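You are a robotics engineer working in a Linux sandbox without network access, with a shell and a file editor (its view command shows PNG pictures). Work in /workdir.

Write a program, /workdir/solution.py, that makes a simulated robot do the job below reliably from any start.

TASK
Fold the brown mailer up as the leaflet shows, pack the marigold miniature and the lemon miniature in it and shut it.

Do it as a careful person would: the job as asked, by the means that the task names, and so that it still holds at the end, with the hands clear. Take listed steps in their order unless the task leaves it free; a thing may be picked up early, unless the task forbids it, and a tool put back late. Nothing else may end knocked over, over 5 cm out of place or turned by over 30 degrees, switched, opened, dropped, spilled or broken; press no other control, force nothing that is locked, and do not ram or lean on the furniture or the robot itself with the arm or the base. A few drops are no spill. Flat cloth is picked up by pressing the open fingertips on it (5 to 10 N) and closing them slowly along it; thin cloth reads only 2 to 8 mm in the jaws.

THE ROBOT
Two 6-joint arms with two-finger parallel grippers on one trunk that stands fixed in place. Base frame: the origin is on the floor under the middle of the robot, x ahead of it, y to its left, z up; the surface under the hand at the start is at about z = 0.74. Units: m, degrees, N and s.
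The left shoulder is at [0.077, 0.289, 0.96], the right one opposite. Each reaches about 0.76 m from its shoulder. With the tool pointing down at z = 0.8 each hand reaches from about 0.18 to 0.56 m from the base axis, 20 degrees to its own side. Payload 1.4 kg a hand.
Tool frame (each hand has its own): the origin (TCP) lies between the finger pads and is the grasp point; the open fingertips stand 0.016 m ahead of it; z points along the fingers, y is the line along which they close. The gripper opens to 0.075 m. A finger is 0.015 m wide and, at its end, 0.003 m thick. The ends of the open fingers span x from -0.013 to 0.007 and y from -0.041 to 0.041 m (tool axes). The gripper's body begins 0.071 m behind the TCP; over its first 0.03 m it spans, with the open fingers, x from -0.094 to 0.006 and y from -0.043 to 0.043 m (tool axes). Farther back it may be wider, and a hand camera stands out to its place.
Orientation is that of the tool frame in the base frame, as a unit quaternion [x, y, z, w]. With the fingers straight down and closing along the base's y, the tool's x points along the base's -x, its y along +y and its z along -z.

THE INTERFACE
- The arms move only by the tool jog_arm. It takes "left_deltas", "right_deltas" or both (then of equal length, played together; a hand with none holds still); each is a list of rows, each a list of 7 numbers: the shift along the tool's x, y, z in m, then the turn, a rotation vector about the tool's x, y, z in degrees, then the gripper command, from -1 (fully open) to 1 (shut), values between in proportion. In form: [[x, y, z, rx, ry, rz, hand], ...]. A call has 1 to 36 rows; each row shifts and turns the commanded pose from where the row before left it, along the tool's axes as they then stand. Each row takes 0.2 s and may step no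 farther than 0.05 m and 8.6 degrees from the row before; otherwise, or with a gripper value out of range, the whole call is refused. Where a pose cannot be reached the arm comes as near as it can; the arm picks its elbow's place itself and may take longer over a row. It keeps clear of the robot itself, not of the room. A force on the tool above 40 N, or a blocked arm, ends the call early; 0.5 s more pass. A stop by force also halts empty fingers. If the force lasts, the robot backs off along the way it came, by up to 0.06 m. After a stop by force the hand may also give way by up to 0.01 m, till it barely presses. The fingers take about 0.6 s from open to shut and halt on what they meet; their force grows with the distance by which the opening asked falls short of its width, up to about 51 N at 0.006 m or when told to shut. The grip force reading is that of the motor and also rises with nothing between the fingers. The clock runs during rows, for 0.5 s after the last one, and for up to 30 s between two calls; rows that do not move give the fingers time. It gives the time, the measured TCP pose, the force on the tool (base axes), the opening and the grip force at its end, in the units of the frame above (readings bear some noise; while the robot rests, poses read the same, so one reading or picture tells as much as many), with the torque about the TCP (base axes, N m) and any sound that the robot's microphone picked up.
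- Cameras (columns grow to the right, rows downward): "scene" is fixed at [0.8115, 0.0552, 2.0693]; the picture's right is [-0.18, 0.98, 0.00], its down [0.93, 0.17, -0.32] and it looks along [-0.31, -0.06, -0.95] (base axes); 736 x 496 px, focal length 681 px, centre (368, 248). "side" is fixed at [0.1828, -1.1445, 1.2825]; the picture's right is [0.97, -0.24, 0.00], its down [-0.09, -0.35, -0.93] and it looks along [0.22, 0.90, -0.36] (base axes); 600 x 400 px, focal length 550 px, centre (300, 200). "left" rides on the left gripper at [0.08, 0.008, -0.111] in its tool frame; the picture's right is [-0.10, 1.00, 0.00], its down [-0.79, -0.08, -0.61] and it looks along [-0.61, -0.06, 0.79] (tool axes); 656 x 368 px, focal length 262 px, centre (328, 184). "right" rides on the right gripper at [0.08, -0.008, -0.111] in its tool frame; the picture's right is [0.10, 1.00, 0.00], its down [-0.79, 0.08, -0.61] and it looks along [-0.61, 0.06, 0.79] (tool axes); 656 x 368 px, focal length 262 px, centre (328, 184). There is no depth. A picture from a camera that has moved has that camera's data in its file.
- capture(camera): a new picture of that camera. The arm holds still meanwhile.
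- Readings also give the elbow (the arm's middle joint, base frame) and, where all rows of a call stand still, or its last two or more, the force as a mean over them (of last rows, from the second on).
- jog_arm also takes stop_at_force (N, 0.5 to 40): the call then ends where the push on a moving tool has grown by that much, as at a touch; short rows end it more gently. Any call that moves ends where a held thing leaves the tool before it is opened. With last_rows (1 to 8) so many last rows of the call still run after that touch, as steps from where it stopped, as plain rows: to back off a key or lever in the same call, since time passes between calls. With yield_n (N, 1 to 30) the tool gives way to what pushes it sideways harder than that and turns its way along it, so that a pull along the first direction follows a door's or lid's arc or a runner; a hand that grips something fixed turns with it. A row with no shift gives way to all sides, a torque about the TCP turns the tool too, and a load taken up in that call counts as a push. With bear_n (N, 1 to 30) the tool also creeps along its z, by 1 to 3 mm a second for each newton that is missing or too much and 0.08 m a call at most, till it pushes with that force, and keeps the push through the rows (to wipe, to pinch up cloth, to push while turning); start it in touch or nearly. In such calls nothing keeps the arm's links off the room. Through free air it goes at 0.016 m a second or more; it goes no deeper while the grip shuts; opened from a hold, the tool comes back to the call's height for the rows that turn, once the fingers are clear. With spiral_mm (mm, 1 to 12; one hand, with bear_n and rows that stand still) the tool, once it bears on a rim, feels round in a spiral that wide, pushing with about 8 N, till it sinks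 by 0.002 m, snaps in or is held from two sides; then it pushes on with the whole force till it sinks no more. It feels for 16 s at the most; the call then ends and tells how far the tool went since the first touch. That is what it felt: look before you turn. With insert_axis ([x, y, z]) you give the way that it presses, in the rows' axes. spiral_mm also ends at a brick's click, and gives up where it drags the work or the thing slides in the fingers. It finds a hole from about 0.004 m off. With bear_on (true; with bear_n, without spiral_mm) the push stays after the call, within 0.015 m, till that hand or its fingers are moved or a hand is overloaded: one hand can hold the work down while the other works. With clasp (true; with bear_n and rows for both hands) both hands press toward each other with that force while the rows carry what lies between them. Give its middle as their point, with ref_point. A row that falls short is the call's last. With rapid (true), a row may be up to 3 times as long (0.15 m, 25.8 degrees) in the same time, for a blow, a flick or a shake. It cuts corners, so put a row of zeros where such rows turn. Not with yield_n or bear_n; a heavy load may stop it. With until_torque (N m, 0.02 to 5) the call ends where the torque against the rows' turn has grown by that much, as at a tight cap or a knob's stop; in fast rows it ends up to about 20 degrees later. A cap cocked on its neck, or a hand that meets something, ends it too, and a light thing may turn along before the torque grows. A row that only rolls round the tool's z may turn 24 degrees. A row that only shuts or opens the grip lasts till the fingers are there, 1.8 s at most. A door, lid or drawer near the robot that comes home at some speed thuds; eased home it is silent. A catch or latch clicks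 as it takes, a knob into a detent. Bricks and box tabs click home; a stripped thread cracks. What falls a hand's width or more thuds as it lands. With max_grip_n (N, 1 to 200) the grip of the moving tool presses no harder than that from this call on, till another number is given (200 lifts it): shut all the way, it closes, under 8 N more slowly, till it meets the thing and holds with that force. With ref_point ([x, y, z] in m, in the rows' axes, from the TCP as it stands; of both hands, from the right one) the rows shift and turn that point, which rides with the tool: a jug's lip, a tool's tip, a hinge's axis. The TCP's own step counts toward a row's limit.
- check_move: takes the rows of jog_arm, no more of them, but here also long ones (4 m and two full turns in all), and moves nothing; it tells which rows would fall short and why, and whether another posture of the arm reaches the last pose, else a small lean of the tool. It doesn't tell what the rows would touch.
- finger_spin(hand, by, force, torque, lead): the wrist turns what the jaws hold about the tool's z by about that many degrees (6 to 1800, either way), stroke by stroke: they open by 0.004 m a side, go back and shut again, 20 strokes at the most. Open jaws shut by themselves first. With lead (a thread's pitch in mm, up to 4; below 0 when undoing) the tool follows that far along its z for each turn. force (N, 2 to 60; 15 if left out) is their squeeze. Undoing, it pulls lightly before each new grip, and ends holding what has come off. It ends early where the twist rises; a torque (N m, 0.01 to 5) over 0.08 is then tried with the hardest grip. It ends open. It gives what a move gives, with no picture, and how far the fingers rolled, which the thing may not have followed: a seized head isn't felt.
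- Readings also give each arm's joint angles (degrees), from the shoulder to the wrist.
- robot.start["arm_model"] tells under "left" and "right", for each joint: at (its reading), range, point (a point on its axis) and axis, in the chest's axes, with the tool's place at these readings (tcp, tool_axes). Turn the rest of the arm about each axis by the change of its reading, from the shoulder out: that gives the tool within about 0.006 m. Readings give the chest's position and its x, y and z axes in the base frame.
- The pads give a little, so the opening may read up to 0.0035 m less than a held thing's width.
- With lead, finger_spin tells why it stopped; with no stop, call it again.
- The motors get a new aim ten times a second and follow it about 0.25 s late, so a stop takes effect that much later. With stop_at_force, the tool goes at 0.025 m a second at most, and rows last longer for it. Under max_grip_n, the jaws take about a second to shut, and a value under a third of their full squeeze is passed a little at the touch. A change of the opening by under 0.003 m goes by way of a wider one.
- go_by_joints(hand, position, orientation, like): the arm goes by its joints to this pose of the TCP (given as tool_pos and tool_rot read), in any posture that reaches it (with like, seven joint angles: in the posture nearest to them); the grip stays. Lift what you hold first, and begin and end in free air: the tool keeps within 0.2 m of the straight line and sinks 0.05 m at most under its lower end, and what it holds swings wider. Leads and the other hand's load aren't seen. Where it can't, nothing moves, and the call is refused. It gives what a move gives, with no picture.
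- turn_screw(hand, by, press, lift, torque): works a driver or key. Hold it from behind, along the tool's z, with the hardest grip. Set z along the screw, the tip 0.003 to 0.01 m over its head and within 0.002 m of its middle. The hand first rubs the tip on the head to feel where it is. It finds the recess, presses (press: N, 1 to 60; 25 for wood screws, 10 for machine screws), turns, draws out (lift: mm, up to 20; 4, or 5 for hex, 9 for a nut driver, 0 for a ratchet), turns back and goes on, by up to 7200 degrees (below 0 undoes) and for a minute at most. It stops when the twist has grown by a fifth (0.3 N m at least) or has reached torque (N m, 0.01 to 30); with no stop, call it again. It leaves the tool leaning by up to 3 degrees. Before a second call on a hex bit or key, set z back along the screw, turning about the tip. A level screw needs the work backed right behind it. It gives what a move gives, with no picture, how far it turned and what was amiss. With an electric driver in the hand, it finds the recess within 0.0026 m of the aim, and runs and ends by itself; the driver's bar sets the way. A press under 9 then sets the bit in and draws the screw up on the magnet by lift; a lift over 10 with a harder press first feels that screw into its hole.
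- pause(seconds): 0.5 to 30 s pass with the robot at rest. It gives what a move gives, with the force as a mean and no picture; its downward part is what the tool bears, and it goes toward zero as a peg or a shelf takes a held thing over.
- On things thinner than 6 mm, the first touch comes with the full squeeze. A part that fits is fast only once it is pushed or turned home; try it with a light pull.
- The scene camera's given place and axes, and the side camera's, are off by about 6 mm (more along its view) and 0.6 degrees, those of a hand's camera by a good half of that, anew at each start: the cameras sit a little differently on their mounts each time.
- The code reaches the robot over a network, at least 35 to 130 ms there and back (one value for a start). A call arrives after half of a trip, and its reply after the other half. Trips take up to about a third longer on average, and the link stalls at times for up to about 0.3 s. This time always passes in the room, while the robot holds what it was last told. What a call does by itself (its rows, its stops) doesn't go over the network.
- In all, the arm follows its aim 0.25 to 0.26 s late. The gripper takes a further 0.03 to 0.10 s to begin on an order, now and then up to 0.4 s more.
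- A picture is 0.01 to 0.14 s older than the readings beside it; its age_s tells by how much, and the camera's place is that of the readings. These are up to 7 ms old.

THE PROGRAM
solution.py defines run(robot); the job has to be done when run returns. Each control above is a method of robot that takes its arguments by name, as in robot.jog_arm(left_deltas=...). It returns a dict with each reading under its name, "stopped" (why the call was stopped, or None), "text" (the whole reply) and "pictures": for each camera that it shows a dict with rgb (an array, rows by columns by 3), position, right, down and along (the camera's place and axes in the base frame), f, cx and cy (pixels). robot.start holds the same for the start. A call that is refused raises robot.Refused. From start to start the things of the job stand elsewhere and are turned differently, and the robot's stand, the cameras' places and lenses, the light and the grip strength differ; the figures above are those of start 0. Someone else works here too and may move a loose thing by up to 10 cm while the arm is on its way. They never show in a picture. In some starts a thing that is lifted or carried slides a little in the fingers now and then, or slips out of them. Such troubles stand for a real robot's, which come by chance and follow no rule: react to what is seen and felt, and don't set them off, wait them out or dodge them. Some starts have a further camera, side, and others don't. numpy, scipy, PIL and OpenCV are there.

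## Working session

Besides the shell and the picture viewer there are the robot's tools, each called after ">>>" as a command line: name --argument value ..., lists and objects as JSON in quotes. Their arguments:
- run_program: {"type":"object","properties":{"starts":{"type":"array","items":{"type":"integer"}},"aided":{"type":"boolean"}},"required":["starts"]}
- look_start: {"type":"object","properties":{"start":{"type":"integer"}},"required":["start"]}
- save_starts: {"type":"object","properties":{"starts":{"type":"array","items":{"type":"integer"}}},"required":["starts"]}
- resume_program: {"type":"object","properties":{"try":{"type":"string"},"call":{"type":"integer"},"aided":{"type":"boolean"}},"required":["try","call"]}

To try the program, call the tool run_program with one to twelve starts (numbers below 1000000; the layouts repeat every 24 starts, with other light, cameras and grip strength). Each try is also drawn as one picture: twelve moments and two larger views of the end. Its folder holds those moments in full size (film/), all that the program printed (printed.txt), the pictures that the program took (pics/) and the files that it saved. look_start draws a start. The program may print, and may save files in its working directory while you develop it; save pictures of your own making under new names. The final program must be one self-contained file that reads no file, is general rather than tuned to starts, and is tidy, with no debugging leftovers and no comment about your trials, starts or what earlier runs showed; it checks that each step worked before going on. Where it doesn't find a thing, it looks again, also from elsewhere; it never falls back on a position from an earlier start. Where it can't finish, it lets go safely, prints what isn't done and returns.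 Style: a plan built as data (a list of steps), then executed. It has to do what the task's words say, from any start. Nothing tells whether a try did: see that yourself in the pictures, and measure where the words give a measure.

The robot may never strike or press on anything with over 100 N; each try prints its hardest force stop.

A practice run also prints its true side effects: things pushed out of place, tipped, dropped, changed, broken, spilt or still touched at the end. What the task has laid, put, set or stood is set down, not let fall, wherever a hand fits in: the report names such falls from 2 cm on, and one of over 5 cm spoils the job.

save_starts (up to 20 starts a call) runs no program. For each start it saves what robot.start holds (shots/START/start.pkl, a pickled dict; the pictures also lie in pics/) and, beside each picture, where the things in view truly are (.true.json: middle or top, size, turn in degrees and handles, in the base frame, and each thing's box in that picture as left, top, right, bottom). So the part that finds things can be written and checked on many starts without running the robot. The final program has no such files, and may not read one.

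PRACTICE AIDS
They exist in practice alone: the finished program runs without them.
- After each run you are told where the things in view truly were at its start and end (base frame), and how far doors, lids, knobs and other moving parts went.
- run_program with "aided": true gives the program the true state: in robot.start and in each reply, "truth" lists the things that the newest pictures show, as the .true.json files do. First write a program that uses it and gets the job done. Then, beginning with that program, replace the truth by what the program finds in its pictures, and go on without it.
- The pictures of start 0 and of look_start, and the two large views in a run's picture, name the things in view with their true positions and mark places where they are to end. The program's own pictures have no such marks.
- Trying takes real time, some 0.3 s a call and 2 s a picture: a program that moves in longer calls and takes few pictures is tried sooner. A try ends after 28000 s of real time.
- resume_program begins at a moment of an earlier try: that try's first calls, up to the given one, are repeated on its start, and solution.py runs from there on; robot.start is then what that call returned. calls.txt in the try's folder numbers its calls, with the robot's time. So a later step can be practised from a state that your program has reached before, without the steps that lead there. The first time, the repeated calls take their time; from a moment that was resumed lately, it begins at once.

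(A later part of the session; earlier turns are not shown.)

```bash
cd /workdir; cat src/3_see.py src/4_watch.py
```

```text
# ---------------------------------------------------------------- pictures

def block(xs, ys, zs):
    return np.array([(x, y, z) for x in xs for y in ys for z in zs], float) / 1000


FINGER = np.vstack([block((-7, 6), (0, 3), (16,)), block((-24, 6), (0, 8), (-10,)), block((-90, 6), (0, 22), (-71,))])
HAND_PARTS = (block((-94, 10), (-48, 48), (-68, -105)), block((-78, -10), (-34, 34), (-100, -200)))
CAMERA_PARTS = (block((72, 100), (-22, 22), (-105, -135)), block((-20, 80), (-10, 10), (-115, -130)))


class View:
    """A picture with its camera. Card tells from the grey table by warmth, the log of yellow over blue."""

    def __init__(self, picture):
        self.rgb = np.asarray(picture["rgb"])
        self.position = vec(*picture["position"])
        self.axes = Rotation.from_matrix(np.column_stack([picture[k] for k in ("right", "down", "along")])).as_matrix()
        self.focal, self.middle = picture["f"], vec(picture["cx"], picture["cy"]) - 0.5
        self.smooth = cv2.GaussianBlur(self.rgb.astype(np.float32), (0, 0), 0.8) + 6
        self.warmth = np.log(self.smooth[..., :2].mean(2) / self.smooth[..., 2])
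        self.hidden = np.zeros(self.warmth.shape, np.uint8)

    def depth(self, points):
        return (points - self.position) @ self.axes[:, 2]

    def pixels(self, points):
        local = (points - self.position) @ self.axes
        return local[..., :2] / np.maximum(local[..., 2:], 0.01) * self.focal + self.middle

    def on_plane(self, pixels, height):
        rays = np.concatenate([(pixels - self.middle) / self.focal, np.ones(pixels.shape[:-1] + (1,))], -1) @ self.axes.T
        return self.position + rays * (height - self.position[2]) / rays[..., 2:]

    @staticmethod
    def sample(image, pixels, outside=np.nan, order=1):
        return map_coordinates(image, [pixels[..., 1], pixels[..., 0]], order=order, cval=outside)

    def paint(self, image, points, value=1):
        if (self.depth(points) > 0.01).any():
            cv2.fillPoly(image, [np.round(self.pixels(points) * 8).astype(np.int32)], value, shift=3)

    def hide(self, solids, margin=7):
        """Take no notice of what these convex solids may cover."""
        mask = np.zeros_like(self.hidden)
        for corners in solids:
            if (self.depth(corners) > 0.01).any():
                cv2.fillConvexPoly(mask, cv2.convexHull(np.clip(self.pixels(corners), -5000, 5000).astype(np.int32)), 1)
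        self.hidden |= cv2.dilate(mask, np.ones((2 * margin + 1,) * 2, np.uint8))

    def silhouette(self, placings):
        """Per panel the flat rim points that lie on the mailer's silhouette, with its outward normals."""
        mask, found = np.zeros_like(self.hidden), {}
        for name, panel in PANELS.items():
            self.paint(mask, placed(placings[name], panel.outline))
        for name, rim in RIMS.items():
            points = placed(placings[name], rim[:, :2])
            pixels = self.pixels(points)
            along = self.pixels(placed(placings[name], rim[:, :2] + rim[:, 2:])) - pixels
            normals = along[:, ::-1] * [1, -1] / (np.linalg.norm(along, axis=1, keepdims=True) + 1e-9)
            normals[self.sample(mask, pixels + 3 * normals, 2, 0) == 1] *= -1
            inside, near, far = (self.sample(mask, pixels + t * normals, 2, 0) for t in (-3, 3, 5))
            keep = (inside == 1) & (near + far == 0) & (self.sample(self.hidden, pixels, 1, 0) == 0) & (self.depth(points) > 0.03)
            if keep.any():
                found[name] = rim[keep, :2], normals[keep]
        return found

    def steps(self, pixels, normals, reach):
        """How far along each normal the card ends, and whether such an end was seen."""
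        offsets = np.arange(-reach - 2, reach + 2.01, 0.5)
        line = pixels[:, None] + offsets[:, None] * normals[:, None]
        warmth, hidden = self.sample(self.warmth, line), self.sample(self.hidden, line, 1, 0)
        drop = np.nan_to_num(warmth[:, :-8] - warmth[:, 8:]) * (hidden[:, :-8] + hidden[:, 8:] == 0)
        offsets = offsets[4:-4]
        best = np.argmax(np.minimum(drop, 0.3) * (1 - 0.3 * (offsets / reach) ** 2) + 0.3 * drop, 1)
        peak = drop[np.arange(len(drop)), best]
        weights = np.maximum(drop - 0.6 * peak[:, None], 0) * (abs(offsets - offsets[best][:, None]) <= 2.5)
        return weights @ offsets / (weights.sum(1) + 1e-9), peak > 0.12


def solids_of(hand, own_view):
    """The arm as convex solids."""
    arm, half = hand.arm, hand.opening / 2000
    parts = [FINGER * vec(1, k, 1) + vec(0, k * half, 0) for k in (1, -1)] + list(HAND_PARTS[:1] if own_view else HAND_PARTS + CAMERA_PARTS)
    solids = [part @ arm.axes.T + arm.position for part in parts]
    if not own_view:
        ball = np.vstack([block((-30, 30), (-30, 30), (-30, 30)), np.eye(3) * 0.05, np.eye(3) * -0.05])
        solids += [np.vstack([a + ball, b + ball]) for a, b in zip(arm.joints[1:4], arm.joints[2:5])]
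    return solids


def robust_step(slopes, misses, seen, scale, values, spreads):
    """The change of the values that best closes the misses, and the information that these give."""
    prior, change = np.diag(1 / spreads ** 2), np.zeros(len(values))
    for _ in range(6):
        weighted = slopes.T * seen / (1 + ((misses - slopes @ change) / scale) ** 2)
        change = np.linalg.solve(weighted @ slopes + prior, weighted @ misses - prior @ values)
    return change, weighted @ slopes


def aim_camera(view, mailer, search, spreads):
    """Correct a view's camera till the mailer's outline fits. Gives the share of the outline that does,
    and the information on the camera's turn and place."""
    placings, position, axes = mailer.placings(), view.position, view.axes

    def move(values):
        view.axes, view.position = axes @ turn_by(values[:3]), position + values[3:]

    def outline():
        found = view.silhouette(placings)
        if sum(len(normals) for _, normals in found.values()) < 40:
            raise Trouble("too little of the mailer is in view")
        return (np.vstack([placed(placings[name], points) for name, (points, _) in found.items()]),
                np.vstack([normals for _, normals in found.values()]))

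    def contrast(values):
        move(values)
        pixels = view.pixels(points)
        drop = view.sample(view.warmth, pixels - 6 * normals) - view.sample(view.warmth, pixels + 6 * normals)
        return np.clip(np.nan_to_num(drop), -0.3, 0.3) @ (view.sample(view.hidden, pixels, 1, 0) == 0)

    points, normals = outline()
    swings = np.arange(-search, search + 0.1, 1.25)
    values = max((vec(a, b, c, 0, 0, 0) for a in swings for b in swings for c in swings[::3] / 2), key=contrast) if search else np.zeros(6)
    for reach in (14, 10, 7, 5, 4, 3, 3)[0 if search else 3:]:
        move(values)
        points, normals = outline()
        pixels, slopes = view.pixels(points), []
        misses, seen = view.steps(pixels, normals, reach)
        for nudge in np.diag(spreads / 100):
            move(values + nudge)
            slopes.append(((view.pixels(points) - pixels) * normals).sum(1) / nudge.sum())
        change, information = robust_step(np.array(slopes).T, misses, seen, reach / 4, values, spreads)
        values = values + change
    move(values)
    return np.mean(seen & (abs(misses) < 1.5)), information


def find_blank(view):
    """The flat blank's place in a view, by sliding and turning its shape over the table seen from above."""
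    cell, size = 0.004, 141
    xs, ys = np.arange(0.0, 0.95, cell), np.arange(-0.65, 0.65, cell)
    pixels = view.pixels(np.stack([*np.meshgrid(xs, ys, indexing="ij"), np.full((len(xs), len(ys)), TABLE)], -1))
    warmth = np.where(view.sample(view.hidden, pixels, 1, 0) == 0, view.sample(view.warmth, pixels), np.nan)
    table = np.nanpercentile(warmth[(xs > 0.36) & (xs < 0.62)][:, abs(ys) < 0.45], 25)
    cardness = np.nan_to_num(np.clip((warmth - table - 0.25) / 0.12, -1, 1)).astype(np.float32)
    found = []
    for yaw in range(-180, 180, 3):
        shape = np.zeros((size, size), np.uint8)
        for panel in PANELS.values():
            corners = np.array(panel.outline) @ yawed(yaw)[:2, :2].T / 1000 / cell + size // 2
            cv2.fillPoly(shape, [np.round(corners[:, ::-1] * 8).astype(np.int32)], 1, shift=3)
        band = 2.0 * shape - cv2.dilate(shape, np.ones((9, 9))) - 0.75 * cv2.erode(shape, np.ones((9, 9)))
        scores = cv2.matchTemplate(cardness, band.astype(np.float32), cv2.TM_CCORR) / abs(band).sum()
        i, j = np.unravel_index(scores.argmax(), scores.shape)
        found.append((scores.max(), xs[i + size // 2], ys[j + size // 2], yaw))
    return max(found)


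def fit_mailer(views, mailer, spreads, reaches=(9, 6, 4, 3, 3)):
    """Refine the named figures of the mailer on its outline. Gives the share of the outline that fits."""
    names, widths = list(spreads), vec(*spreads.values())
    prior = vec(*(mailer[name] for name in names))
    for reach in reaches:
        placings = mailer.placings()
        outlines = [(view, view.silhouette(placings)) for view in views]
        outlines = [(view, found, np.vstack([n for _, n in found.values()])) for view, found in outlines if found]
        if not outlines:
            return 0

        def project(placings):
            return [view.pixels(np.vstack([placed(placings[name], points) for name, (points, _) in found.items()]))
                    for view, found, _ in outlines]

        pixels = project(placings)
        normals = np.vstack([normals for _, _, normals in outlines])
        misses, seen = np.hstack([view.steps(x, n, reach) for (view, _, n), x in zip(outlines, pixels)])
        slopes = [((np.vstack(project(Mailer({**mailer, name: mailer[name] + width / 100}).placings())) - np.vstack(pixels))
                   * normals).sum(1) * 100 / width for name, width in spreads.items()]
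        values = vec(*(mailer[name] for name in names))
        change, _ = robust_step(np.array(slopes).T, misses, seen / 4, reach / 4, values - prior, widths)
        mailer.update(zip(names, values + change))
    return np.mean((seen > 0) & (abs(misses) < 1.5))


def camera_of(hand, joints, mounted, offsets, shift, mount):
    """Where a hand's camera truly is, given its nominal place and axes in the tool's frame."""
    arm = forward(hand.sign, joints + offsets)
    return arm.position + shift + arm.axes @ (mounted[0] + mount[:3]), arm.axes @ turn_by(mount[3:]) @ mounted[1]


def calibrate(hand, sightings):
    """Fit the arm's joint offsets, its shift and its camera's mount to where the camera was seen to be."""
    spreads = vec(1.5, 0.3, 0.3, 3.5, 2.5, 3, 0.02, 0.015, 0.005, 0.005, 0.003, 0.005, 0.35, 0.35, 0.35)

    def misses(values):
        result = [values]
        for joints, mounted, position, axes, weight in sightings:
            p, r = camera_of(hand, joints, mounted, *np.split(values * spreads, [6, 9]))
            result.append(weight @ np.concatenate([turn_of(axes.T @ r), p - position]))
        return np.concatenate(result)

    start = np.concatenate([hand.offsets, hand.shift, hand.mount]) / spreads
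    fit = least_squares(misses, start, loss="soft_l1", f_scale=2, max_nfev=12)
    hand.offsets, hand.shift, hand.mount = np.split(fit.x * spreads, [6, 9])



# ---------------------------------------------------------------- knowing where things are

SURVEY_FRAME = Frame(x=0.42, y=0, yaw=-90)
SURVEY = (At(110, -40, 90, (10, 10, 15)), At(150, -50, 130, (-20, 0, 15)), At(170, -30, 120, (-10, -50, 300)),
          At(70, -70, 90, (50, -10, 270)), At(90, 0, 80, (0, -10, 270)), At(150, -70, 90, (50, 10, 195)),
          At(60, -50, 120, (30, -40, 225)), At(0, -10, 100, (-20, -30, 240)), At(70, 0, 130, (50, 10, 180)))
REST = At(400, -120, 215, (0, 0, 270))


class Watcher:
    """The robot with its hands and cameras, and what it knows of the mailer."""

    def __init__(self, robot):
        self.link, self.mailer = Link(robot), Mailer()
        self.left, self.right = self.hands = [Hand(self.link, name, self.mailer) for name in ("left", "right")]
        self.fixed = {name: None for name in ("scene", "side") if name in robot.start["pictures"]}

    def other(self, hand):
        return self.right if hand is self.left else self.left

    def together(self, moves, step=BRISK, **options):
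        self.link.play({hand: hand.path(places, step) for hand, places in moves.items()}, **options)

    def rest(self):
        self.together({hand: [hand.pose_at(REST, SURVEY_FRAME)] for hand in self.hands}, step=FAST)

    def view(self, camera):
        view = View(self.link.call("capture", camera=camera)["pictures"][camera])
        if self.fixed.get(camera):
            view.position, view.axes = self.fixed[camera]
        for hand in self.hands:
            if hand.name == camera:
                position, axes = hand.reading
                view.mounted = axes.T @ (view.position - position), axes.T @ view.axes
                view.position, view.axes = camera_of(hand, hand.joints, view.mounted, hand.offsets, hand.shift, hand.mount)
            view.hide(solids_of(hand, hand.name == camera))
        return view

    def find_mailer(self):
        view = self.view("scene")
        self.mailer.update(zip(("x", "y", "yaw"), find_blank(view)[1:]))
        if fit_mailer([view], self.mailer, dict(x=0.02, y=0.02, yaw=5)) < 0.5:
            raise Trouble("found no flat mailer")
        return view

    def survey(self, hand):
        """Calibrate an arm by looking at the flat blank in several postures."""
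        sightings = []
        for place in SURVEY:
            hand.go(hand.pose_at(place, SURVEY_FRAME), step=FAST)
            view = self.view(hand.name)
            share, information = aim_camera(view, self.mailer, (14, 6, 6, 3)[min(len(sightings), 3)], vec(5, 5, 5, 0.02, 0.02, 0.02))
            if share > 0.55:
                noise = np.linalg.inv(information) + np.diag(vec(0.12, 0.12, 0.12, 0.0005, 0.0005, 0.0005) ** 2)
                sightings.append((hand.joints, view.mounted, view.position, view.axes, np.linalg.cholesky(np.linalg.inv(noise)).T / 1.5))
                calibrate(hand, sightings)
                hand.wanted = hand.pose
        hand.go(hand.pose_at(REST, SURVEY_FRAME), step=FAST)
        if len(sightings) < 6:
            raise Trouble(f"the {hand.name} camera made out too little of the mailer")

    def calibrate_all(self):
        self.rest()
        view = self.find_mailer()
        aim_camera(view, self.mailer, 0, vec(0.6, 0.6, 0.6, 0.006, 0.006, 0.012))
        self.fixed["scene"] = view.position, view.axes
        if "side" in self.fixed:
            view = self.view("side")
            aim_camera(view, self.mailer, 2.5, vec(0.8, 0.8, 0.8, 0.02, 0.02, 0.008))
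            self.fixed["side"] = view.position, view.axes
        for hand in self.hands:
            self.survey(hand)

    def look(self, **spreads):
        fit_mailer([self.view(camera) for camera in self.fixed], self.mailer, dict(x=0.01, y=0.01, yaw=4, **spreads))
```

```bash
cd /workdir; cat src/5_fold.py
```

```text
# ---------------------------------------------------------------- folding

UP = vec(0, 0, 1)


class Flap:
    """Fingertip places on a panel that lies toward `out` from its hinge when flat."""

    def __init__(self, hinge, out, height=0):
        self.hinge, self.out = vec(*hinge, height), vec(*out, 0)

    def directions(self, angle):
        c, s = cos_sin(angle)
        return self.out * c + UP * s, UP * c - self.out * s

    def behind(self, angle, radius, lean, force=0):
        along, onward = self.directions(angle)
        return At(*self.hinge + radius * along - 3 * onward, lean, push=force * onward)

    def on_edge(self, angle, radius, start, lean, force):
        """On the flap's edge, which the fingertip met at the given start, pressing toward the hinge."""
        along, onward = self.directions(angle)
        return At(*start + radius * (along - self.out), lean, push=1.5 * (angle > 0) * onward - force * along)


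DRAG_SPOTS = (((176, 0), (-176, 0)), ((112, 78), (-112, -78)), ((-112, 78), (112, -78)),
              ((60, 170), (-50, -80)), ((-60, 170), (50, -80)), ((0, 170), (0, -76)))
ON_BACK_WALL = (0, 92, (0, 48, 0))
ON_LID = (0, 196, (0, 40, 0))
ON_FLAP = (166, 0, (30, 0, 0), 75)
INSIDE = (42, -7, (12, -32, -90))
ASTRIDE_WALL = (0, -26, -90)

# The ear's angle and the lean of the finger that pushes it there
EAR_SWEEPS = {
    "back": ((-20, 32, 8, 210), (10, 32, 8, 210), (35, 40, -8, 225), (60, 40, -24, 225),
             (80, 40, -32, 225), (100, 40, -32, 225), (125, 32, -32, 212), (152, 24, -32, 200)),
    "front": ((-20, 0, -40, 210), (10, 8, -40, 210), (35, 16, -40, 210), (60, 24, -32, 210),
              (80, 32, -24, 210), (100, 32, -16, 210), (125, 32, -8, 210), (152, 32, 0, 210)),
}


class Folder(Watcher):
    @property
    def lid_hand(self):
        return self.left if self.mailer.axes[1, 1] > 0 else self.right

    def drag_blank(self, goal):
        """Press two fingers on the blank and slide it toward a place, by a turn of 50 degrees at most."""
        mailer = self.mailer
        turn, shift = np.clip(1.1 * wrap(goal["yaw"] - mailer["yaw"]), -50, 50), goal.centre - mailer.centre
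        pairs = np.array([[(*spot, 0) for spot in pair[::k]] for pair in DRAG_SPOTS for k in (1, -1)]) / 1000
        pair = max(pairs, key=lambda pair: (yawed(mailer["yaw"] + turn / 2) @ unit(pair[0] - pair[1]))[1])

        def spot(hand, t):
            return mailer.centre + shift * t + yawed(mailer["yaw"] + turn * t) @ pair[self.hands.index(hand)]

        def place(hand, t, z, press=0, pull=0):
            return hand.upright(spot(hand, t) + UP * z / 1000, pull * unit(spot(hand, t + 0.01) - spot(hand, t)) - press * UP)

        self.together({hand: [place(hand, 0, 60), place(hand, 0, 12)] for hand in self.hands}, step=FAST)
        for hand in self.hands:
            hand.settle()
        self.together({hand: [place(hand, 0, 1), place(hand, 0, 1, 7)] for hand in self.hands}, step=CREEP)
        self.together({hand: [place(hand, t, 1, 7, 3) for t in np.linspace(0, 1, 9)] for hand in self.hands}, step=0.004)
        self.together({hand: [hand.upright(hand.fingertips), hand.upright(hand.fingertips + 0.06 * UP)] for hand in self.hands}, step=SLOW)

    @property
    def sideways(self):
        return Frame(x=0.39, y=-0.01, yaw=0) if wrap(self.mailer["yaw"] + 90) > 0 else Frame(x=0.39, y=0.01, yaw=180)

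    def lay_sideways(self):
        self.look()
        goal = self.sideways
        for _ in range(6):
            if self.mailer.near(goal, 0.015, 5):
                return
            self.drag_blank(goal)
            self.look()

    def lift_edge(self, hand, flap, radius, heading, rows):
        """Press the flat of the finger on a flat flap's edge and raise the flap by friction. The rows give
        the flap's angle, the finger's lean over it and the force."""
        def lean(tilt):
            return (*-tilt * flap.out[:2], heading)

        edge = flap.hinge + (radius + 2) * flap.out
        hand.go(At(*edge + 14 * flap.out + 30 * UP, lean(10)), step=0.03)
        edge[2] = hand.feel(*(edge + 14 * flap.out)[:2], lean(10)) - 0.6
        hand.go(At(*edge + 2 * flap.out, lean(10)), flap.on_edge(0, radius, edge, lean(10), 10), step=CREEP)
        hand.go(*(flap.on_edge(0, radius, edge, lean(10), force) for force in (2, rows[0][2])), step=CREEP)
        miss = (hand.tip - edge) @ flap.out + 2
        if abs(miss) > 8:
            raise Trouble("the finger did not meet the flap's edge")
        edge += min(miss, 0) * flap.out
        hand.go(*(flap.on_edge(angle, radius, edge, lean(tilt), force) for angle, tilt, force in rows), step=0.006)
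        self.link.wait(3)
        hand.go(flap.on_edge(rows[-1][0] - 6, radius, edge, lean(0), 1), At(*edge + 14 * flap.out + 85 * UP, lean(-8)),
                At(*edge + 30 * flap.out + 55 * UP, lean(-22)), step=0.012)

    def lift_base(self):
        """Hold the back wall down and raise the base by the front wall's edge, so that a finger fits under it."""
        holder, hand = self.lid_hand, self.other(self.lid_hand)
        self.together({hand: [At(-25, -150, 90, (0, 10, 180))],
                       holder: [At(0, 150, 110, ON_BACK_WALL[2]), At(0, 92, 35, ON_BACK_WALL[2])]}, step=FAST)
        holder.hold_down(*ON_BACK_WALL)
        self.look()
        self.lift_edge(hand, Flap((-25, 53.5), (0, -1)), 160.2, 180,
                       ((1, 10, 7), (2, 10, 7), (3.5, 10, 7), (6, 10, 7), (15, 10, 7), (27, 6, 7), (46, 0, 5.5)))

    def crease_back(self):
        """Fold the base over onto the lid, far enough for the crease to stay square."""
        holder, hand = self.lid_hand, self.other(self.lid_hand)
        base = Flap((-10, 53.5), (0, -1))

        def sweep(*rows, step):
            hand.go(*(base.behind(angle, radius, (0, -tilt, 180), force) for angle, radius, tilt, force in rows), step=step)

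        hand.go(At(-10, -130, 22, (0, -38, 180)), At(-10, -115, 18, (0, -40, 180)))
        hand.settle()
        hand.go(At(-10, -84, 16, (0, -40, 180)), step=0.012)
        sweep((20, 133, 40, 1), (40, 130, 40, 1), (55, 128, 40, 2), (85, 128, 40, 2), (100, 128, 38, 2), (122, 128, 32, 2), step=0.012)
        self.link.wait(5)
        sweep((102, 128, 36, 0), (82, 128, 40, 0), (62, 128, 42, 0), (52, 120, 46, 0), step=BRISK)
        holder.ease_off()
        holder.go(At(0, 110, 22, ON_BACK_WALL[2]), At(0, 196, 22, ON_LID[2]))
        holder.hold_down(*ON_LID, force=14)
        sweep((50, 78, 50, 0), (70, 60, 48, 1), (90, 54, 44, 2), (110, 52, 38, 3), (125, 52, 32, 4), (140, 52, 26, 5), step=SLOW)
        sweep((152, 52, 22, 8), step=0.004)
        self.link.wait(5)
        sweep((135, 52, 26, 0), (120, 54, 32, 0), (100, 60, 42, 0), (75, 68, 48, 0), (60, 108, 42, 0), step=0.015)
        holder.ease_off()

    def stand_up(self):
        """Pinch the front wall, tip the mailer back onto its base and turn its lid away from the robot."""
        hand, other, mailer = self.lid_hand, self.other(self.lid_hand), self.mailer
        self.together({hand: [At(24, 200, 120, (0, 30, 0)), At(24, 130, 195, (0, 26, 0), 75)],
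                       other: [At(0, -100, 130, (0, -30, 180)), At(0, -220, 150, (0, -10, 180))]}, step=0.03)
        self.look()
        base = Flap((24, 53.5), (0, -1))

        def astride(radius, tilt, gap):
            return At(*base.hinge + radius * base.directions(mailer["tilt"])[0], (0, tilt, 0), gap)

        hand.go(astride(190, 24, 75))
        hand.settle()
        hand.go(astride(160, 20, 75), astride(128, 14, 75), step=0.012)
        hand.grip(0)
        hand.settle()
        up_the_wall = hand.tip[2] - 106

        def holding(angle, tilt, force=0, height=0, gap=0):
            along = base.directions(angle)[0]
            return At(*base.hinge + 107 * along + up_the_wall * vec(0, *cos_sin(90 - tilt)) + height * UP, (0, tilt, 0), gap, push=-force * along)

        hand.go(holding(85, 12, 3), holding(70, 8, 3), holding(55, 6, 2), holding(40, 4, 1), holding(25, 3), holding(10, 3),
                holding(0, 3, height=3), step=0.01)
        frames = [mailer.toward(Frame(x=0.41, y=0, yaw=-90), t) for t in np.linspace(0, 1, 10)]
        hand.go(*(hand.pose_at(holding(0, 3, height=3), frame) for frame in frames[1:]), step=0.012, turn=5)
        mailer.update(frames[-1], back=85, front=45)
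        hand.go(holding(0, 3, height=1))
        hand.grip(75)
        hand.go(At(24, -65, 80, (0, 0, 0), 75))
        self.together({each: [At(230, -60, 130, (20, -4, -60))] for each in self.hands}, step=0.03)
        self.look()

    def hold_flap(self, hand):
        hand.go(At(200, -20, 100, *ON_FLAP[2:]), At(*ON_FLAP[:2], 35, *ON_FLAP[2:]), step=FAST)
        hand.hold_down(*ON_FLAP, force=20)

    def leave_flap(self, hand):
        hand.ease_off()
        hand.go(At(200, -20, 100, *ON_FLAP[2:]), At(200, -30, 100, (25, -10, -60)))

    def hold_inside(self, hand):
        lean = INSIDE[2]
        hand.go(At(170, -50, 100, lean), At(42, -50, 80, lean), At(42, -18, 22, lean), step=0.025)
        hand.hold_down(*INSIDE)

    def leave_inside(self, hand):
        lean = INSIDE[2]
        hand.ease_off()
        hand.go(At(42, -18, 22, lean), At(42, -50, 80, lean), At(170, -50, 100, lean))

    def crease_front(self):
        hand, wall = self.right, Flap((20, -53.5), (0, -1))

        def sweep(*rows, step):
            hand.go(*(wall.behind(angle, radius, (8, -tilt, 0), force) for angle, radius, tilt, force in rows), step=step)

        self.hold_flap(self.left)
        self.look()
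        hand.go(At(120, -100, 100, (15, -10, -15)), At(20, -115, 60, (8, -12, 0)), At(20, -112, 24, (8, -14, 0)), step=FAST)
        hand.settle()
        sweep((35, 42, 14, 0), (60, 40, 14, 3), (90, 40, 14, 4), (115, 40, 14, 4), (135, 40, 12, 5), step=SLOW)
        sweep((150, 40, 10, 7), step=0.004)
        self.link.wait(5)
        sweep((135, 38, 12, 0), (110, 38, 14, 0), (85, 40, 14, 0), (65, 44, 14, 0), (65, 85, 10, 0), step=0.012)
        hand.go(At(170, -60, 100, (25, -8, -60)), At(200, -20, 90, (32, -10, -100)), step=FAST)
        self.leave_flap(self.left)

    def fold_ear(self, hand, which):
        """Sweep an ear round with the very tip of the finger, low down, where it does not tip its wall."""
        side = 1 if which == "back" else -1

        def behind(angle, lean_u, lean_v, heading, force=0):
            c, s = cos_sin(angle)
            back = vec(s, side * c, 0)
            corners = 1000 * block((-7, 6), (-3, 3), (0,)) @ attitude(lean_u, lean_v, heading).T
            place = (vec(88.3, side * 53.5, 7 + 3 * max(s, 0) - corners[:, 2].min()) + np.interp(angle, (55, 152), (30, 34)) * vec(c, -side * s, 0)
                     + (0.75 - (corners @ back).min()) * back)
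            return At(*place, (lean_u, lean_v, heading), push=-force * back)

        sweep = EAR_SWEEPS[which]
        lean = sweep[0][1:]
        if which == "back":
            hand.go(At(190, 30, 70, lean), At(175, 80, 40, lean), At(160, 84, 14, lean), step=0.025)
            hand.settle()
            hand.go(At(122, 84, 12, lean), step=0.012)
        else:
            hand.go(At(175, -30, 60, (20, -25, 212)), At(165, -70, 50, lean), At(125, -86, 35, lean), At(118, -82, 14, lean), step=0.025)
            hand.settle()
        hand.go(*(behind(*row, 2 * (row[0] > 0)) for row in sweep[:6]), step=0.007, turn=4)
        hand.go(*(behind(*row, 2) for row in sweep[6:]), step=CREEP)
        self.link.wait(4)
        hand.go(*(behind(*row) for row in sweep[6:3:-1]), step=SLOW)
        hand.go(At(150, 10 if which == "back" else -25, 35, sweep[4][1:]))

    def fold_ears(self, hand):
        self.hold_inside(self.other(hand))
        self.look()
        self.nudge_back(hand)
        self.fold_ear(hand, "back")
        self.fold_ear(hand, "front")
        hand.go(At(190, -20, 90, (30, -10, -100)))
        self.leave_inside(self.other(hand))

    def nudge_back(self, hand):
        """The back wall stays where it is pushed within some degrees: push it upright by the wing."""
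        lean = (48, -6, -88)
        hand.go(At(200, 20, 90, (40, -4, -100)), At(185, 112, 95, lean), At(104, 112, 95, lean), step=0.025)
        hand.settle()
        hand.go(At(104, 42, 100, lean), step=0.01)
        hand.go(At(104, 75, 100, lean), At(190, 75, 95, lean), At(200, 20, 90, (35, -4, -110)))

    def nudge_front(self, hand):
        lean = (32, -18, 205)
        hand.go(At(170, -50, 70, lean), At(125, -90, 50, lean), At(72, -88, 38, lean), step=0.025)
        hand.go(At(72, -52, 38, lean), step=SLOW)
        hand.go(At(72, -80, 40, lean), At(130, -85, 60, lean), At(190, -30, 90, (30, -10, -100)))

    def lift_side(self, hand):
        """Raise the side flap by its edge, so that a finger fits under it."""
        hand.go(At(230, 0, 80, (10, 0, -90)), step=0.03)
        self.lift_edge(hand, Flap((90.8, 0), (1, 0)), 111.2, -90,
                       ((1.5, 10, 6), (3, 10, 6), (5, 10, 6), (9, 10, 6), (20, 10, 5), (35, 5, 4), (47, 0, 3)))

    def raise_side(self, hand):
        flap = Flap((90.8, -9), (1, 0))

        def sweep(*rows, step):
            hand.go(*(flap.behind(angle, radius, (*lean, -90), force) for angle, radius, lean, force in rows), step=step)

        hand.go(At(220, -9, 18, (40, 0, -90)))
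        hand.settle()
        hand.go(At(182, -9, 13, (40, 0, -90)), step=0.012)
        sweep((25, 90, (42, 0), 1), (45, 90, (44, -5), 1), (65, 88, (44, -10), 1), (88, 80, (42, -14), 1), step=0.012)
        self.link.wait(3)
        sweep((60, 90, (44, -10), 0), (32, 100, (42, -4), 0), step=BRISK)

    def roll_side(self, hand):
        """Roll the inner wall over the ears with the inner jaw, near its edge; the outer jaw backs the wall."""
        def inner_jaw(outer, bend, radius, lean_u, lean_v, gap, force=0):
            wall = Flap((90.8, -9), (1, 0))
            knee = wall.hinge + 54.8 * wall.directions(outer)[0] + 4.6 * wall.directions(outer + bend / 2)[0]
            along, onward = wall.directions(outer + bend)
            return At(*knee + radius * along - 3 * onward, (lean_u, lean_v, -90), gap, 1, force * onward)

        hand.go(inner_jaw(30, 10, 42, 42, -4, 50))
        hand.grip(50)
        hand.settle()
        hand.go(inner_jaw(50, 12, 42, 44, -8, 50, 1), inner_jaw(70, 14, 42, 44, -12, 50, 1), inner_jaw(88, 16, 43, 42, -16, 50, 1), step=0.01)
        hand.go(inner_jaw(90, 35, 43, 36, -22, 50, 2), inner_jaw(90, 55, 42, 30, -24, 50, 2), step=0.006)
        hand.go(inner_jaw(90, 75, 41, 22, -26, 50, 2), inner_jaw(90, 90, 40, 16, -26, 50, 2), step=0.006)
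        hand.go(*(inner_jaw(90, bend, 39, lean, -26, gap, 1) for bend, lean, gap in
                  ((102, 12, 47), (114, 8, 44), (124, 5, 40), (133, 2, 36))), step=0.004)
        hand.go(*(inner_jaw(90, bend, 39, lean, -26, gap, 1) for bend, lean, gap in
                  ((141, 0, 32), (148, 0, 28), (155, 0, 24), (161, 0, 20))), step=0.004)
        hand.go(*(At(92.5 - gap / 2, -9, 16, ASTRIDE_WALL, gap) for gap in (16, 12, 9)))

    def lock_side(self, hand):
        """Squeeze the doubled wall shut, then slide a light grip down it till its tabs click into their slots."""
        astride, clicks = At(88.5, -9, 18, ASTRIDE_WALL), self.link.clicks
        for squeeze in (7, 10, 5):
            hand.go(astride._replace(gap=11))
            hand.grip(0, max_grip_n=30)
            hand.go(astride, astride._replace(z=8, push=(0, 0, -1.5 * squeeze)), step=0.003, max_grip_n=squeeze)
            hand.go(astride._replace(z=8), step=SLOW)
            hand.grip(11, max_grip_n=200)
            if self.link.clicks > clicks:
                break
        hand.grip(24)
        hand.go(At(88, -40, 80, ASTRIDE_WALL, 24), At(170, -40, 110, (20, -15, -90), 24))
        return self.link.clicks > clicks
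```

```bash
cd /workdir; cat src/6_pack.py src/7_lid.py
```

```text
# ---------------------------------------------------------------- the miniatures

# Each painting: its ground, the band across its foot, and blots given by colour, middle and half axes in mm
Painting = namedtuple("Painting", "ground band blots")
PAINTINGS = {
    "marigold": Painting((220, 208, 135), (63, 115, 168), (
        ((224, 224, 224), (0, -21), (10, 10)), ((211, 97, 48), (0, 16.5), (14, 14)),
        ((110, 49, 30), (0, 16.5), (5.5, 5.5)), ((70, 125, 70), (8, -4), (6, 4)))),
    "lemon": Painting((210, 182, 190), (52, 115, 99), (
        ((215, 215, 215), (0, -17.5), (22, 11)), ((215, 195, 47), (-7, -9), (11, 8.5)),
        ((215, 195, 47), (6, -13.5), (11, 8.5)), ((70, 125, 90), (8, 6), (4, 7)))),
}
MINIATURE = vec(0.052, 0.074, 0.016)


def hues(rgb):
    """Colour in terms that the light shifts but does not scale."""
    r, g, b = np.moveaxis(np.log(rgb), -1, 0)
    return np.stack([1.6 * (r - g), g - b, 0.4 * (r + g)], -1).astype(np.float32)


def painted(painting, yaw, cell):
    """A miniature as seen from above, with a dark margin, and the mask that holds both."""
    steps = np.arange(-round(0.05 / cell), round(0.05 / cell) + 1) * cell * 1000
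    x, y = np.moveaxis(np.stack(np.meshgrid(steps, steps, indexing="ij"), -1) @ yawed(yaw)[:2, :2], -1, 0)
    beyond = np.maximum(abs(x) - 500 * MINIATURE[0], abs(y) - 500 * MINIATURE[1])
    rgb = np.where((y < -16.5)[..., None], painting.band, painting.ground).astype(np.float32)
    for colour, (mx, my), (rx, ry) in painting.blots:
        rgb[np.hypot((x - mx) / rx, (y - my) / ry) < 1] = colour
    rgb[beyond > 0] = 95
    return hues(cv2.GaussianBlur(rgb, (0, 0), 0.003 / cell) + 6), (beyond < 3).astype(np.float32)


def match_painting(view, painting, centre, halves, height, cell, yaws):
    """The best score (1 is perfect), x, y and yaw of a painting on a level patch of a view."""
    xs, ys = (np.arange(c - half - 0.05, c + half + 0.05 + 2 * cell, cell) for c, half in zip(centre, halves))
    pixels = view.pixels(np.stack([*np.meshgrid(xs, ys, indexing="ij"), np.full((len(xs), len(ys)), height)], -1)).astype(np.float32)
    image = hues(cv2.GaussianBlur(cv2.remap(view.smooth, pixels, None, cv2.INTER_LINEAR, borderValue=(90, 90, 90)), (0, 0), 0.0025 / cell))
    found = []
    for yaw in yaws:
        shape, mask = painted(painting, yaw, cell)
        shape = (shape - shape[mask > 0].mean(0)) * mask[..., None]
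        sums = [cv2.matchTemplate(np.ascontiguousarray(layer), mask, cv2.TM_CCORR) for layer in (*np.moveaxis(image, -1, 0), (image ** 2).sum(-1))]
        variance = sums[3] - sum(total ** 2 for total in sums[:3]) / mask.sum()
        scores = (2 * cv2.matchTemplate(image, shape, cv2.TM_CCORR) - variance) / (shape ** 2).sum()
        i, j = np.unravel_index(scores.argmax(), scores.shape)
        found.append((scores.max(), xs[i + len(mask) // 2], ys[j + len(mask) // 2], yaw))
    return max(found)


def find_painting(view, painting, centre=(0.45, 0), halves=(0.25, 0.6), height=TABLE + MINIATURE[2]):
    _, x, y, yaw = match_painting(view, painting, centre, halves, height, 0.003, range(-180, 180, 12))
    return match_painting(view, painting, (x, y), (0.008, 0.008), height, 0.001, np.arange(yaw - 12, yaw + 12.1, 1.5))


GRASP = At(0, -3, 0, (0, -32, -90), 75)
CAMERA_CORNER = vec(0.1, 0, -0.12)
IN_THE_TRAY = 35
OVER_THE_TRAY = At(10, -55, 95, (0, -14, -90), 75)


class Packer(Folder):
    def locate(self, name, camera, **where):
        score, x, y, yaw = find_painting(self.view(camera), PAINTINGS[name], **where)
        return Frame(x=x, y=y, yaw=yaw) if score > 0.68 else None

    def search(self, name):
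        """Where a miniature lies: by the scene camera, again with the arms out of the way, then from elsewhere."""
        found = self.locate(name, "scene")
        if not found:
            self.rest()
            for camera in (*self.fixed, "left", "right"):
                found = found or self.locate(name, camera)
        if not found:
            raise Trouble(f"the {name} miniature is nowhere to be seen")
        return found

    def graspable(self, hand, place):
        """The miniature's frame, turned so that the hand best reaches it from its -v end; None if it cannot."""
        def ease(frame):
            pose = hand.pose_at(GRASP, frame)
            x, y, _ = pose.position + pose.axes @ CAMERA_CORNER
            room = min(x - 0.22, 0.58 - abs(y), abs(y - self.mailer["y"]) - 0.17 if self.mailer["back"] > 30 else 1)
            return min(hand.margin(pose), hand.margin(hand.pose_at(GRASP._replace(z=60), frame)), 4 + 500 * room)

        best = max((Frame(place, yaw=place["yaw"] + turn) for turn in (0, 180)), key=ease)
        return best if ease(best) > 4 else None

    def slide(self, hand, place, goal):
        """Press a fingertip on a miniature and draw it a little toward a place."""
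        start, shift = place.centre + UP * MINIATURE[2], goal.centre - place.centre
        shift *= min(1, 0.07 / np.linalg.norm(shift))
        hand.go(hand.upright(start + 0.05 * UP), hand.upright(start + 0.012 * UP), step=FAST)
        hand.settle()
        hand.go(hand.upright(start), hand.upright(start, -5 * UP), hand.upright(start + shift, 2 * unit(shift) - 5 * UP), step=CREEP)
        hand.go(hand.upright(hand.fingertips), hand.upright(hand.fingertips + 0.05 * UP), step=SLOW)

    def reach_for(self, name):
        """Bring a hand over a miniature, till its own camera agrees on where that lies."""
        place = self.search(name)
        for _ in range(6):
            hand = self.left if place["y"] > self.mailer["y"] else self.right
            frame = self.graspable(hand, place)
            if frame:
                hand.go(*(hand.pose_at(GRASP._replace(z=z), frame) for z in (90, 60)), step=FAST)
                hand.settle()
                seen = self.locate(name, hand.name, centre=place.centre, halves=(0.12, 0.12))
                if seen and seen.near(place, 0.015, 10):
                    return hand, Frame(seen, yaw=frame["yaw"] + wrap(seen["yaw"] - place["yaw"]))
            else:
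                self.slide(hand, place, Frame(x=0.44, y=hand.sign * 0.36))
                seen = None
            if not seen:
                self.rest()
            place = seen or self.search(name)
        raise Trouble(f"could not get a hand to the {name} miniature")

    def pick(self, name):
        """Gives the hand that holds the miniature, and the hand's place when the miniature stands on the table."""
        hand, frame = self.reach_for(name)
        with hand.working_in(frame):
            hand.go(GRASP._replace(z=28))
            hold = GRASP._replace(z=hand.feel(*GRASP[:2], GRASP.lean, GRASP.gap) + 2)
            hand.go(hold, step=CREEP)
            hand.grip(0, max_grip_n=35)
            hold = hold._replace(gap=0)
            hand.go(hold._replace(z=25), step=SLOW, carrying=True)
        self.check_hold(hand)
        return hand, hold

    def check_hold(self, hand):
        if abs(hand.opening - 1000 * MINIATURE[0]) > 5:
            raise Slip("the jaws do not hold the miniature")

    def set_down(self, hand, hold):
        self.check_hold(hand)
        hand.go(hold._replace(z=hand.feel(hold.u, hold.v, hold.lean, level=hold.z)))
        hand.grip(64, max_grip_n=200)
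        hand.go(hold._replace(v=hold.v - 4, z=30, gap=64), hold._replace(v=hold.v - 14, z=80, gap=64), step=0.012)

    def room_at(self, x, y):
        """How far a place lies from what the blank and the hands will sweep."""
        outline = np.vstack([rim[::3, :2] for rim in RIMS.values()]) / 1000
        frames = [self.mailer.toward(self.sideways, t) for t in np.linspace(0, 1, 8)]
        swept = np.vstack([outline @ frame.axes[:2, :2].T + frame.centre[:2] for frame in frames])
        return min(np.linalg.norm(swept - (x, y), axis=1).min(), abs(y) - 0.2)

    def set_aside(self, name):
        """Move a miniature out of the way if it lies in it."""
        place = self.search(name)
        if self.room_at(place["x"], place["y"]) > 0.08:
            return
        hand, hold = self.pick(name)
        spots = [(x, hand.sign * y) for y in (0.36, 0.4, 0.44, 0.48) for x in (0.45, 0.49, 0.53)]
        x, y = max(spots, key=lambda spot: min(self.room_at(*spot), 0.12))
        with hand.working_in(Frame(x=x, y=y, yaw=-90)):
            hand.go(hold._replace(z=25), carrying=True)
            self.set_down(hand, hold)
        self.rest()

    def pack(self, name):
        self.look()
        hand, hold = self.pick(name)
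        hand.go(hold._replace(u=190, v=-25, z=30), hold._replace(u=150, v=-20, z=78), hold._replace(u=IN_THE_TRAY, v=-8, z=78), carrying=True)
        hand.settle()
        self.set_down(hand, hold._replace(u=IN_THE_TRAY, v=-4, z=hold.z + 1.5))
        hand.go(OVER_THE_TRAY)
        print(self.locate(name, hand.name, centre=self.mailer.centre, halves=(0.07, 0.1)))
        hand.go(At(170, -50, 100, GRASP.lean, 64))


# ---------------------------------------------------------------- the lid

BEHIND_THE_BOX = (25, 61, (55, 0, -90))
ON_SIDE_WALL = At(88.5, -28, 30, (0, -36, -90))


class Shutter(Packer):
    def pinch_wall(self, hand):
        above = ON_SIDE_WALL._replace(v=-40, z=78, gap=28)
        hand.go(At(170, -50, 100, (12, -30, -90), 28), above, step=0.03)
        hand.settle()
        hand.go(ON_SIDE_WALL._replace(gap=28), step=0.012)
        hand.grip(0)
        hand.go(ON_SIDE_WALL._replace(push=(0, 0, -6)))

    def leave_wall(self, hand):
        hand.go(ON_SIDE_WALL)
        hand.grip(28)
        hand.go(ON_SIDE_WALL._replace(v=-40, z=78, gap=28), At(170, -50, 100, (12, -30, -90), 28))

    def lid(self):
        return Flap((0, 53.5 + 54.1 * cos_sin(self.mailer["back"])[0]), (0, 1), 54.7)

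    def crease_tuck(self, hand):
        """Pinch the tuck flap from the side and twist it about its crease."""
        mailer, lid = self.mailer, self.lid()
        standing = mailer["back"] + mailer["lid"]

        def holding(angle, bend, gap=0, back=0, force=0):
            crease = lid.hinge + 104.5 * lid.directions(angle)[0]
            pinch = At(*crease + vec(40 + 0.55 * back, 0, 23 + 0.85 * back), (32, 0, 0), gap, push=(0, force, 0))
            return hand.swung(pinch, crease, (angle + bend - 90, 0, 0))

        hand.go(At(170, -10, 200, (25, -10, -30), 44), holding(standing, 0, 44, 55), step=0.03)
        hand.settle()
        hand.go(holding(standing, 0, 44), step=0.012)
        hand.grip(0)
        hand.go(*(holding(np.interp(bend, (0, 100), (standing, 74)), bend, force=2) for bend in range(10, 101, 10)), turn=5)
        self.link.wait(4)
        hand.go(*(holding(angle, bend) for angle, bend in ((80, 85), (86, 70), (92, 55))))
        hand.grip(30)
        hand.go(holding(92, 55, 30, 50), At(170, -10, 170, (35, -10, -60), 30), step=0.03)

    def wing_root(self, height):
        lid = self.lid()
        return lid.hinge + height * lid.directions(self.mailer["back"] + self.mailer["lid"])[0] + vec(82.4, 0, 0)

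    def twist_wing(self, hand):
        """Pinch a wing and twist it about its crease."""
        root = self.wing_root(58)

        def holding(bend, gap=0, back=0):
            return hand.swung(At(*root + vec(20 + back, 0, 0.5 * back), (46, 0, 0), gap), root, (0, 0, -bend))

        hand.go(At(200, -10, 140, (35, -10, -40), 44), holding(0, 44, 60), step=0.03)
        hand.settle()
        hand.go(holding(0, 44), step=0.012)
        hand.grip(0)
        hand.go(*(holding(bend) for bend in range(15, 121, 15)))
        self.link.wait(3)
        hand.go(*(holding(bend) for bend in (105, 90, 75)), turn=7)
        hand.grip(30)
        hand.go(holding(75, 30, 50))

    def squeeze_wing(self, hand):
        """Slide the jaws over a wing and the lid and squeeze the two together; the wing springs back to square."""
        root = self.wing_root(62)

        def astride(u, front, gap, force=0):
            return At(*root + vec(u, gap / 2 - front, 0), (58, 0, 0), gap, push=(-force, 0, 0))

        hand.go(At(170, -20, 135, (45, -12, -35), 46), astride(45, 32, 46), step=0.025)
        hand.settle()
        hand.go(astride(15, 32, 46), astride(0, 33, 46, 2), astride(-20, 31, 42, 2), astride(-38, 27, 36, 1), step=0.006)
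        hand.go(*(astride(-40, gap - 3, gap) for gap in (28, 22, 16, 13)))
        hand.go(*(astride(-40, gap - 8, gap) for gap in (20, 32, 44, 56, 68)))
        hand.go(astride(-40, 60, 68), astride(30, 60, 68), At(190, -30, 130, (35, -12, -50), 68))

    def back_up(self, hand):
        """Stand a finger on the table against the back wall."""
        u, v, lean = BEHIND_THE_BOX
        hand.go(At(190, 10, 90, (40, -5, -90)), At(170, 85, 35, lean), At(u, 85, 15, lean), step=0.025)
        hand.settle()
        hand.go(At(u, v, 15, lean), step=SLOW)
        hand.hold_down(*BEHIND_THE_BOX, force=13)

    def leave_back(self, hand):
        u, v, lean = BEHIND_THE_BOX
        hand.ease_off()
        hand.go(At(u, 85, 15, lean), At(170, 85, 35, lean), At(190, 10, 90, (40, -5, -90)))

    def tuck_in(self, hand):
        """Bring the lid down by the tuck flap and push that in behind the front wall; the rear jaw keeps the lid down."""
        lid = Flap((-15, 55), (0, 1), 54.7)

        def on_tuck(lid, angle, bend):
            along, onward = lid.directions(angle + bend)
            return lid.hinge + 104.5 * lid.directions(angle)[0] + 31 * along - 0.75 * onward

        def on_lid(angle):
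            along, onward = lid.directions(angle)
            return lid.hinge + 64 * along - 0.75 * onward

        def by_tip(tip, side, tilt, gap, push=(0, 0, 0)):
            return hand.swung(At(*tip + vec(0, side * gap / 2, 2.5), (28, 0, 0), gap, push=push), tip, (tilt, 0, 0))

        def pressing(angle, bend, tilt, gap, force):
            return by_tip(on_tuck(lid, angle, bend), 1, tilt, gap, force * lid.directions(angle + bend)[1])

        def astride(angle, bend, force):
            span = on_lid(angle) - on_tuck(lid, angle, bend)
            return pressing(angle, bend, np.degrees(np.arctan2(span[2], span[1])), np.linalg.norm(span) + 2, force)

        standing = self.mailer["back"] + self.mailer["lid"]
        start = on_tuck(Flap((-15, self.lid().hinge[1]), (0, 1), 54.7), standing, self.mailer["tuck"])
        hand.go(At(170, -10, 200, (25, -10, -30), 64), by_tip(start + 25 * UP, 1, 14, 64), step=0.03)
        hand.settle()
        hand.go(by_tip(start, 1, 14, 64), step=SLOW)
        hand.go(*(pressing(angle, 76, tilt, 64, 3) for angle, tilt in ((100, 10), (112, 6), (124, 2), (134, -4)) if angle > standing), step=0.006)
        hand.go(*(astride(*row) for row in ((139, 80, 3.5), (141, 90, 4.5))), step=0.003)
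        hand.go(*(astride(*row) for row in ((143, 100, 5.5), (145, 110, 6), (146, 117, 6))), step=0.003)
        hand.go(*(astride(angle, 117, 6) for angle in (153, 160)), step=0.004)
        hand.go(*(by_tip(on_lid(angle), -1, tilt, gap, (0, shove, -2)) for angle, tilt, gap, shove in
                  ((162, 21, 43, 4), (164, 16, 48, 2), (166, 11, 53, 1), (168, 6, 58, 0), (170, 1, 64, 0))), step=0.003)
        hand.go(by_tip(on_lid(175), -1, -4, 68, -3 * UP), step=0.003)
        hand.go(by_tip(on_lid(181), -1, -6, 68, -8 * UP), step=0.003)
        self.link.wait(6)
        hand.go(by_tip(on_lid(181), -1, -6, 68), by_tip(on_lid(181) + 25 * UP, -1, -6, 68), step=CREEP)
        hand.go(At(0, -20, 190, (28, -12, 0), 68), At(170, -10, 190, (25, -10, -30), 68))
```

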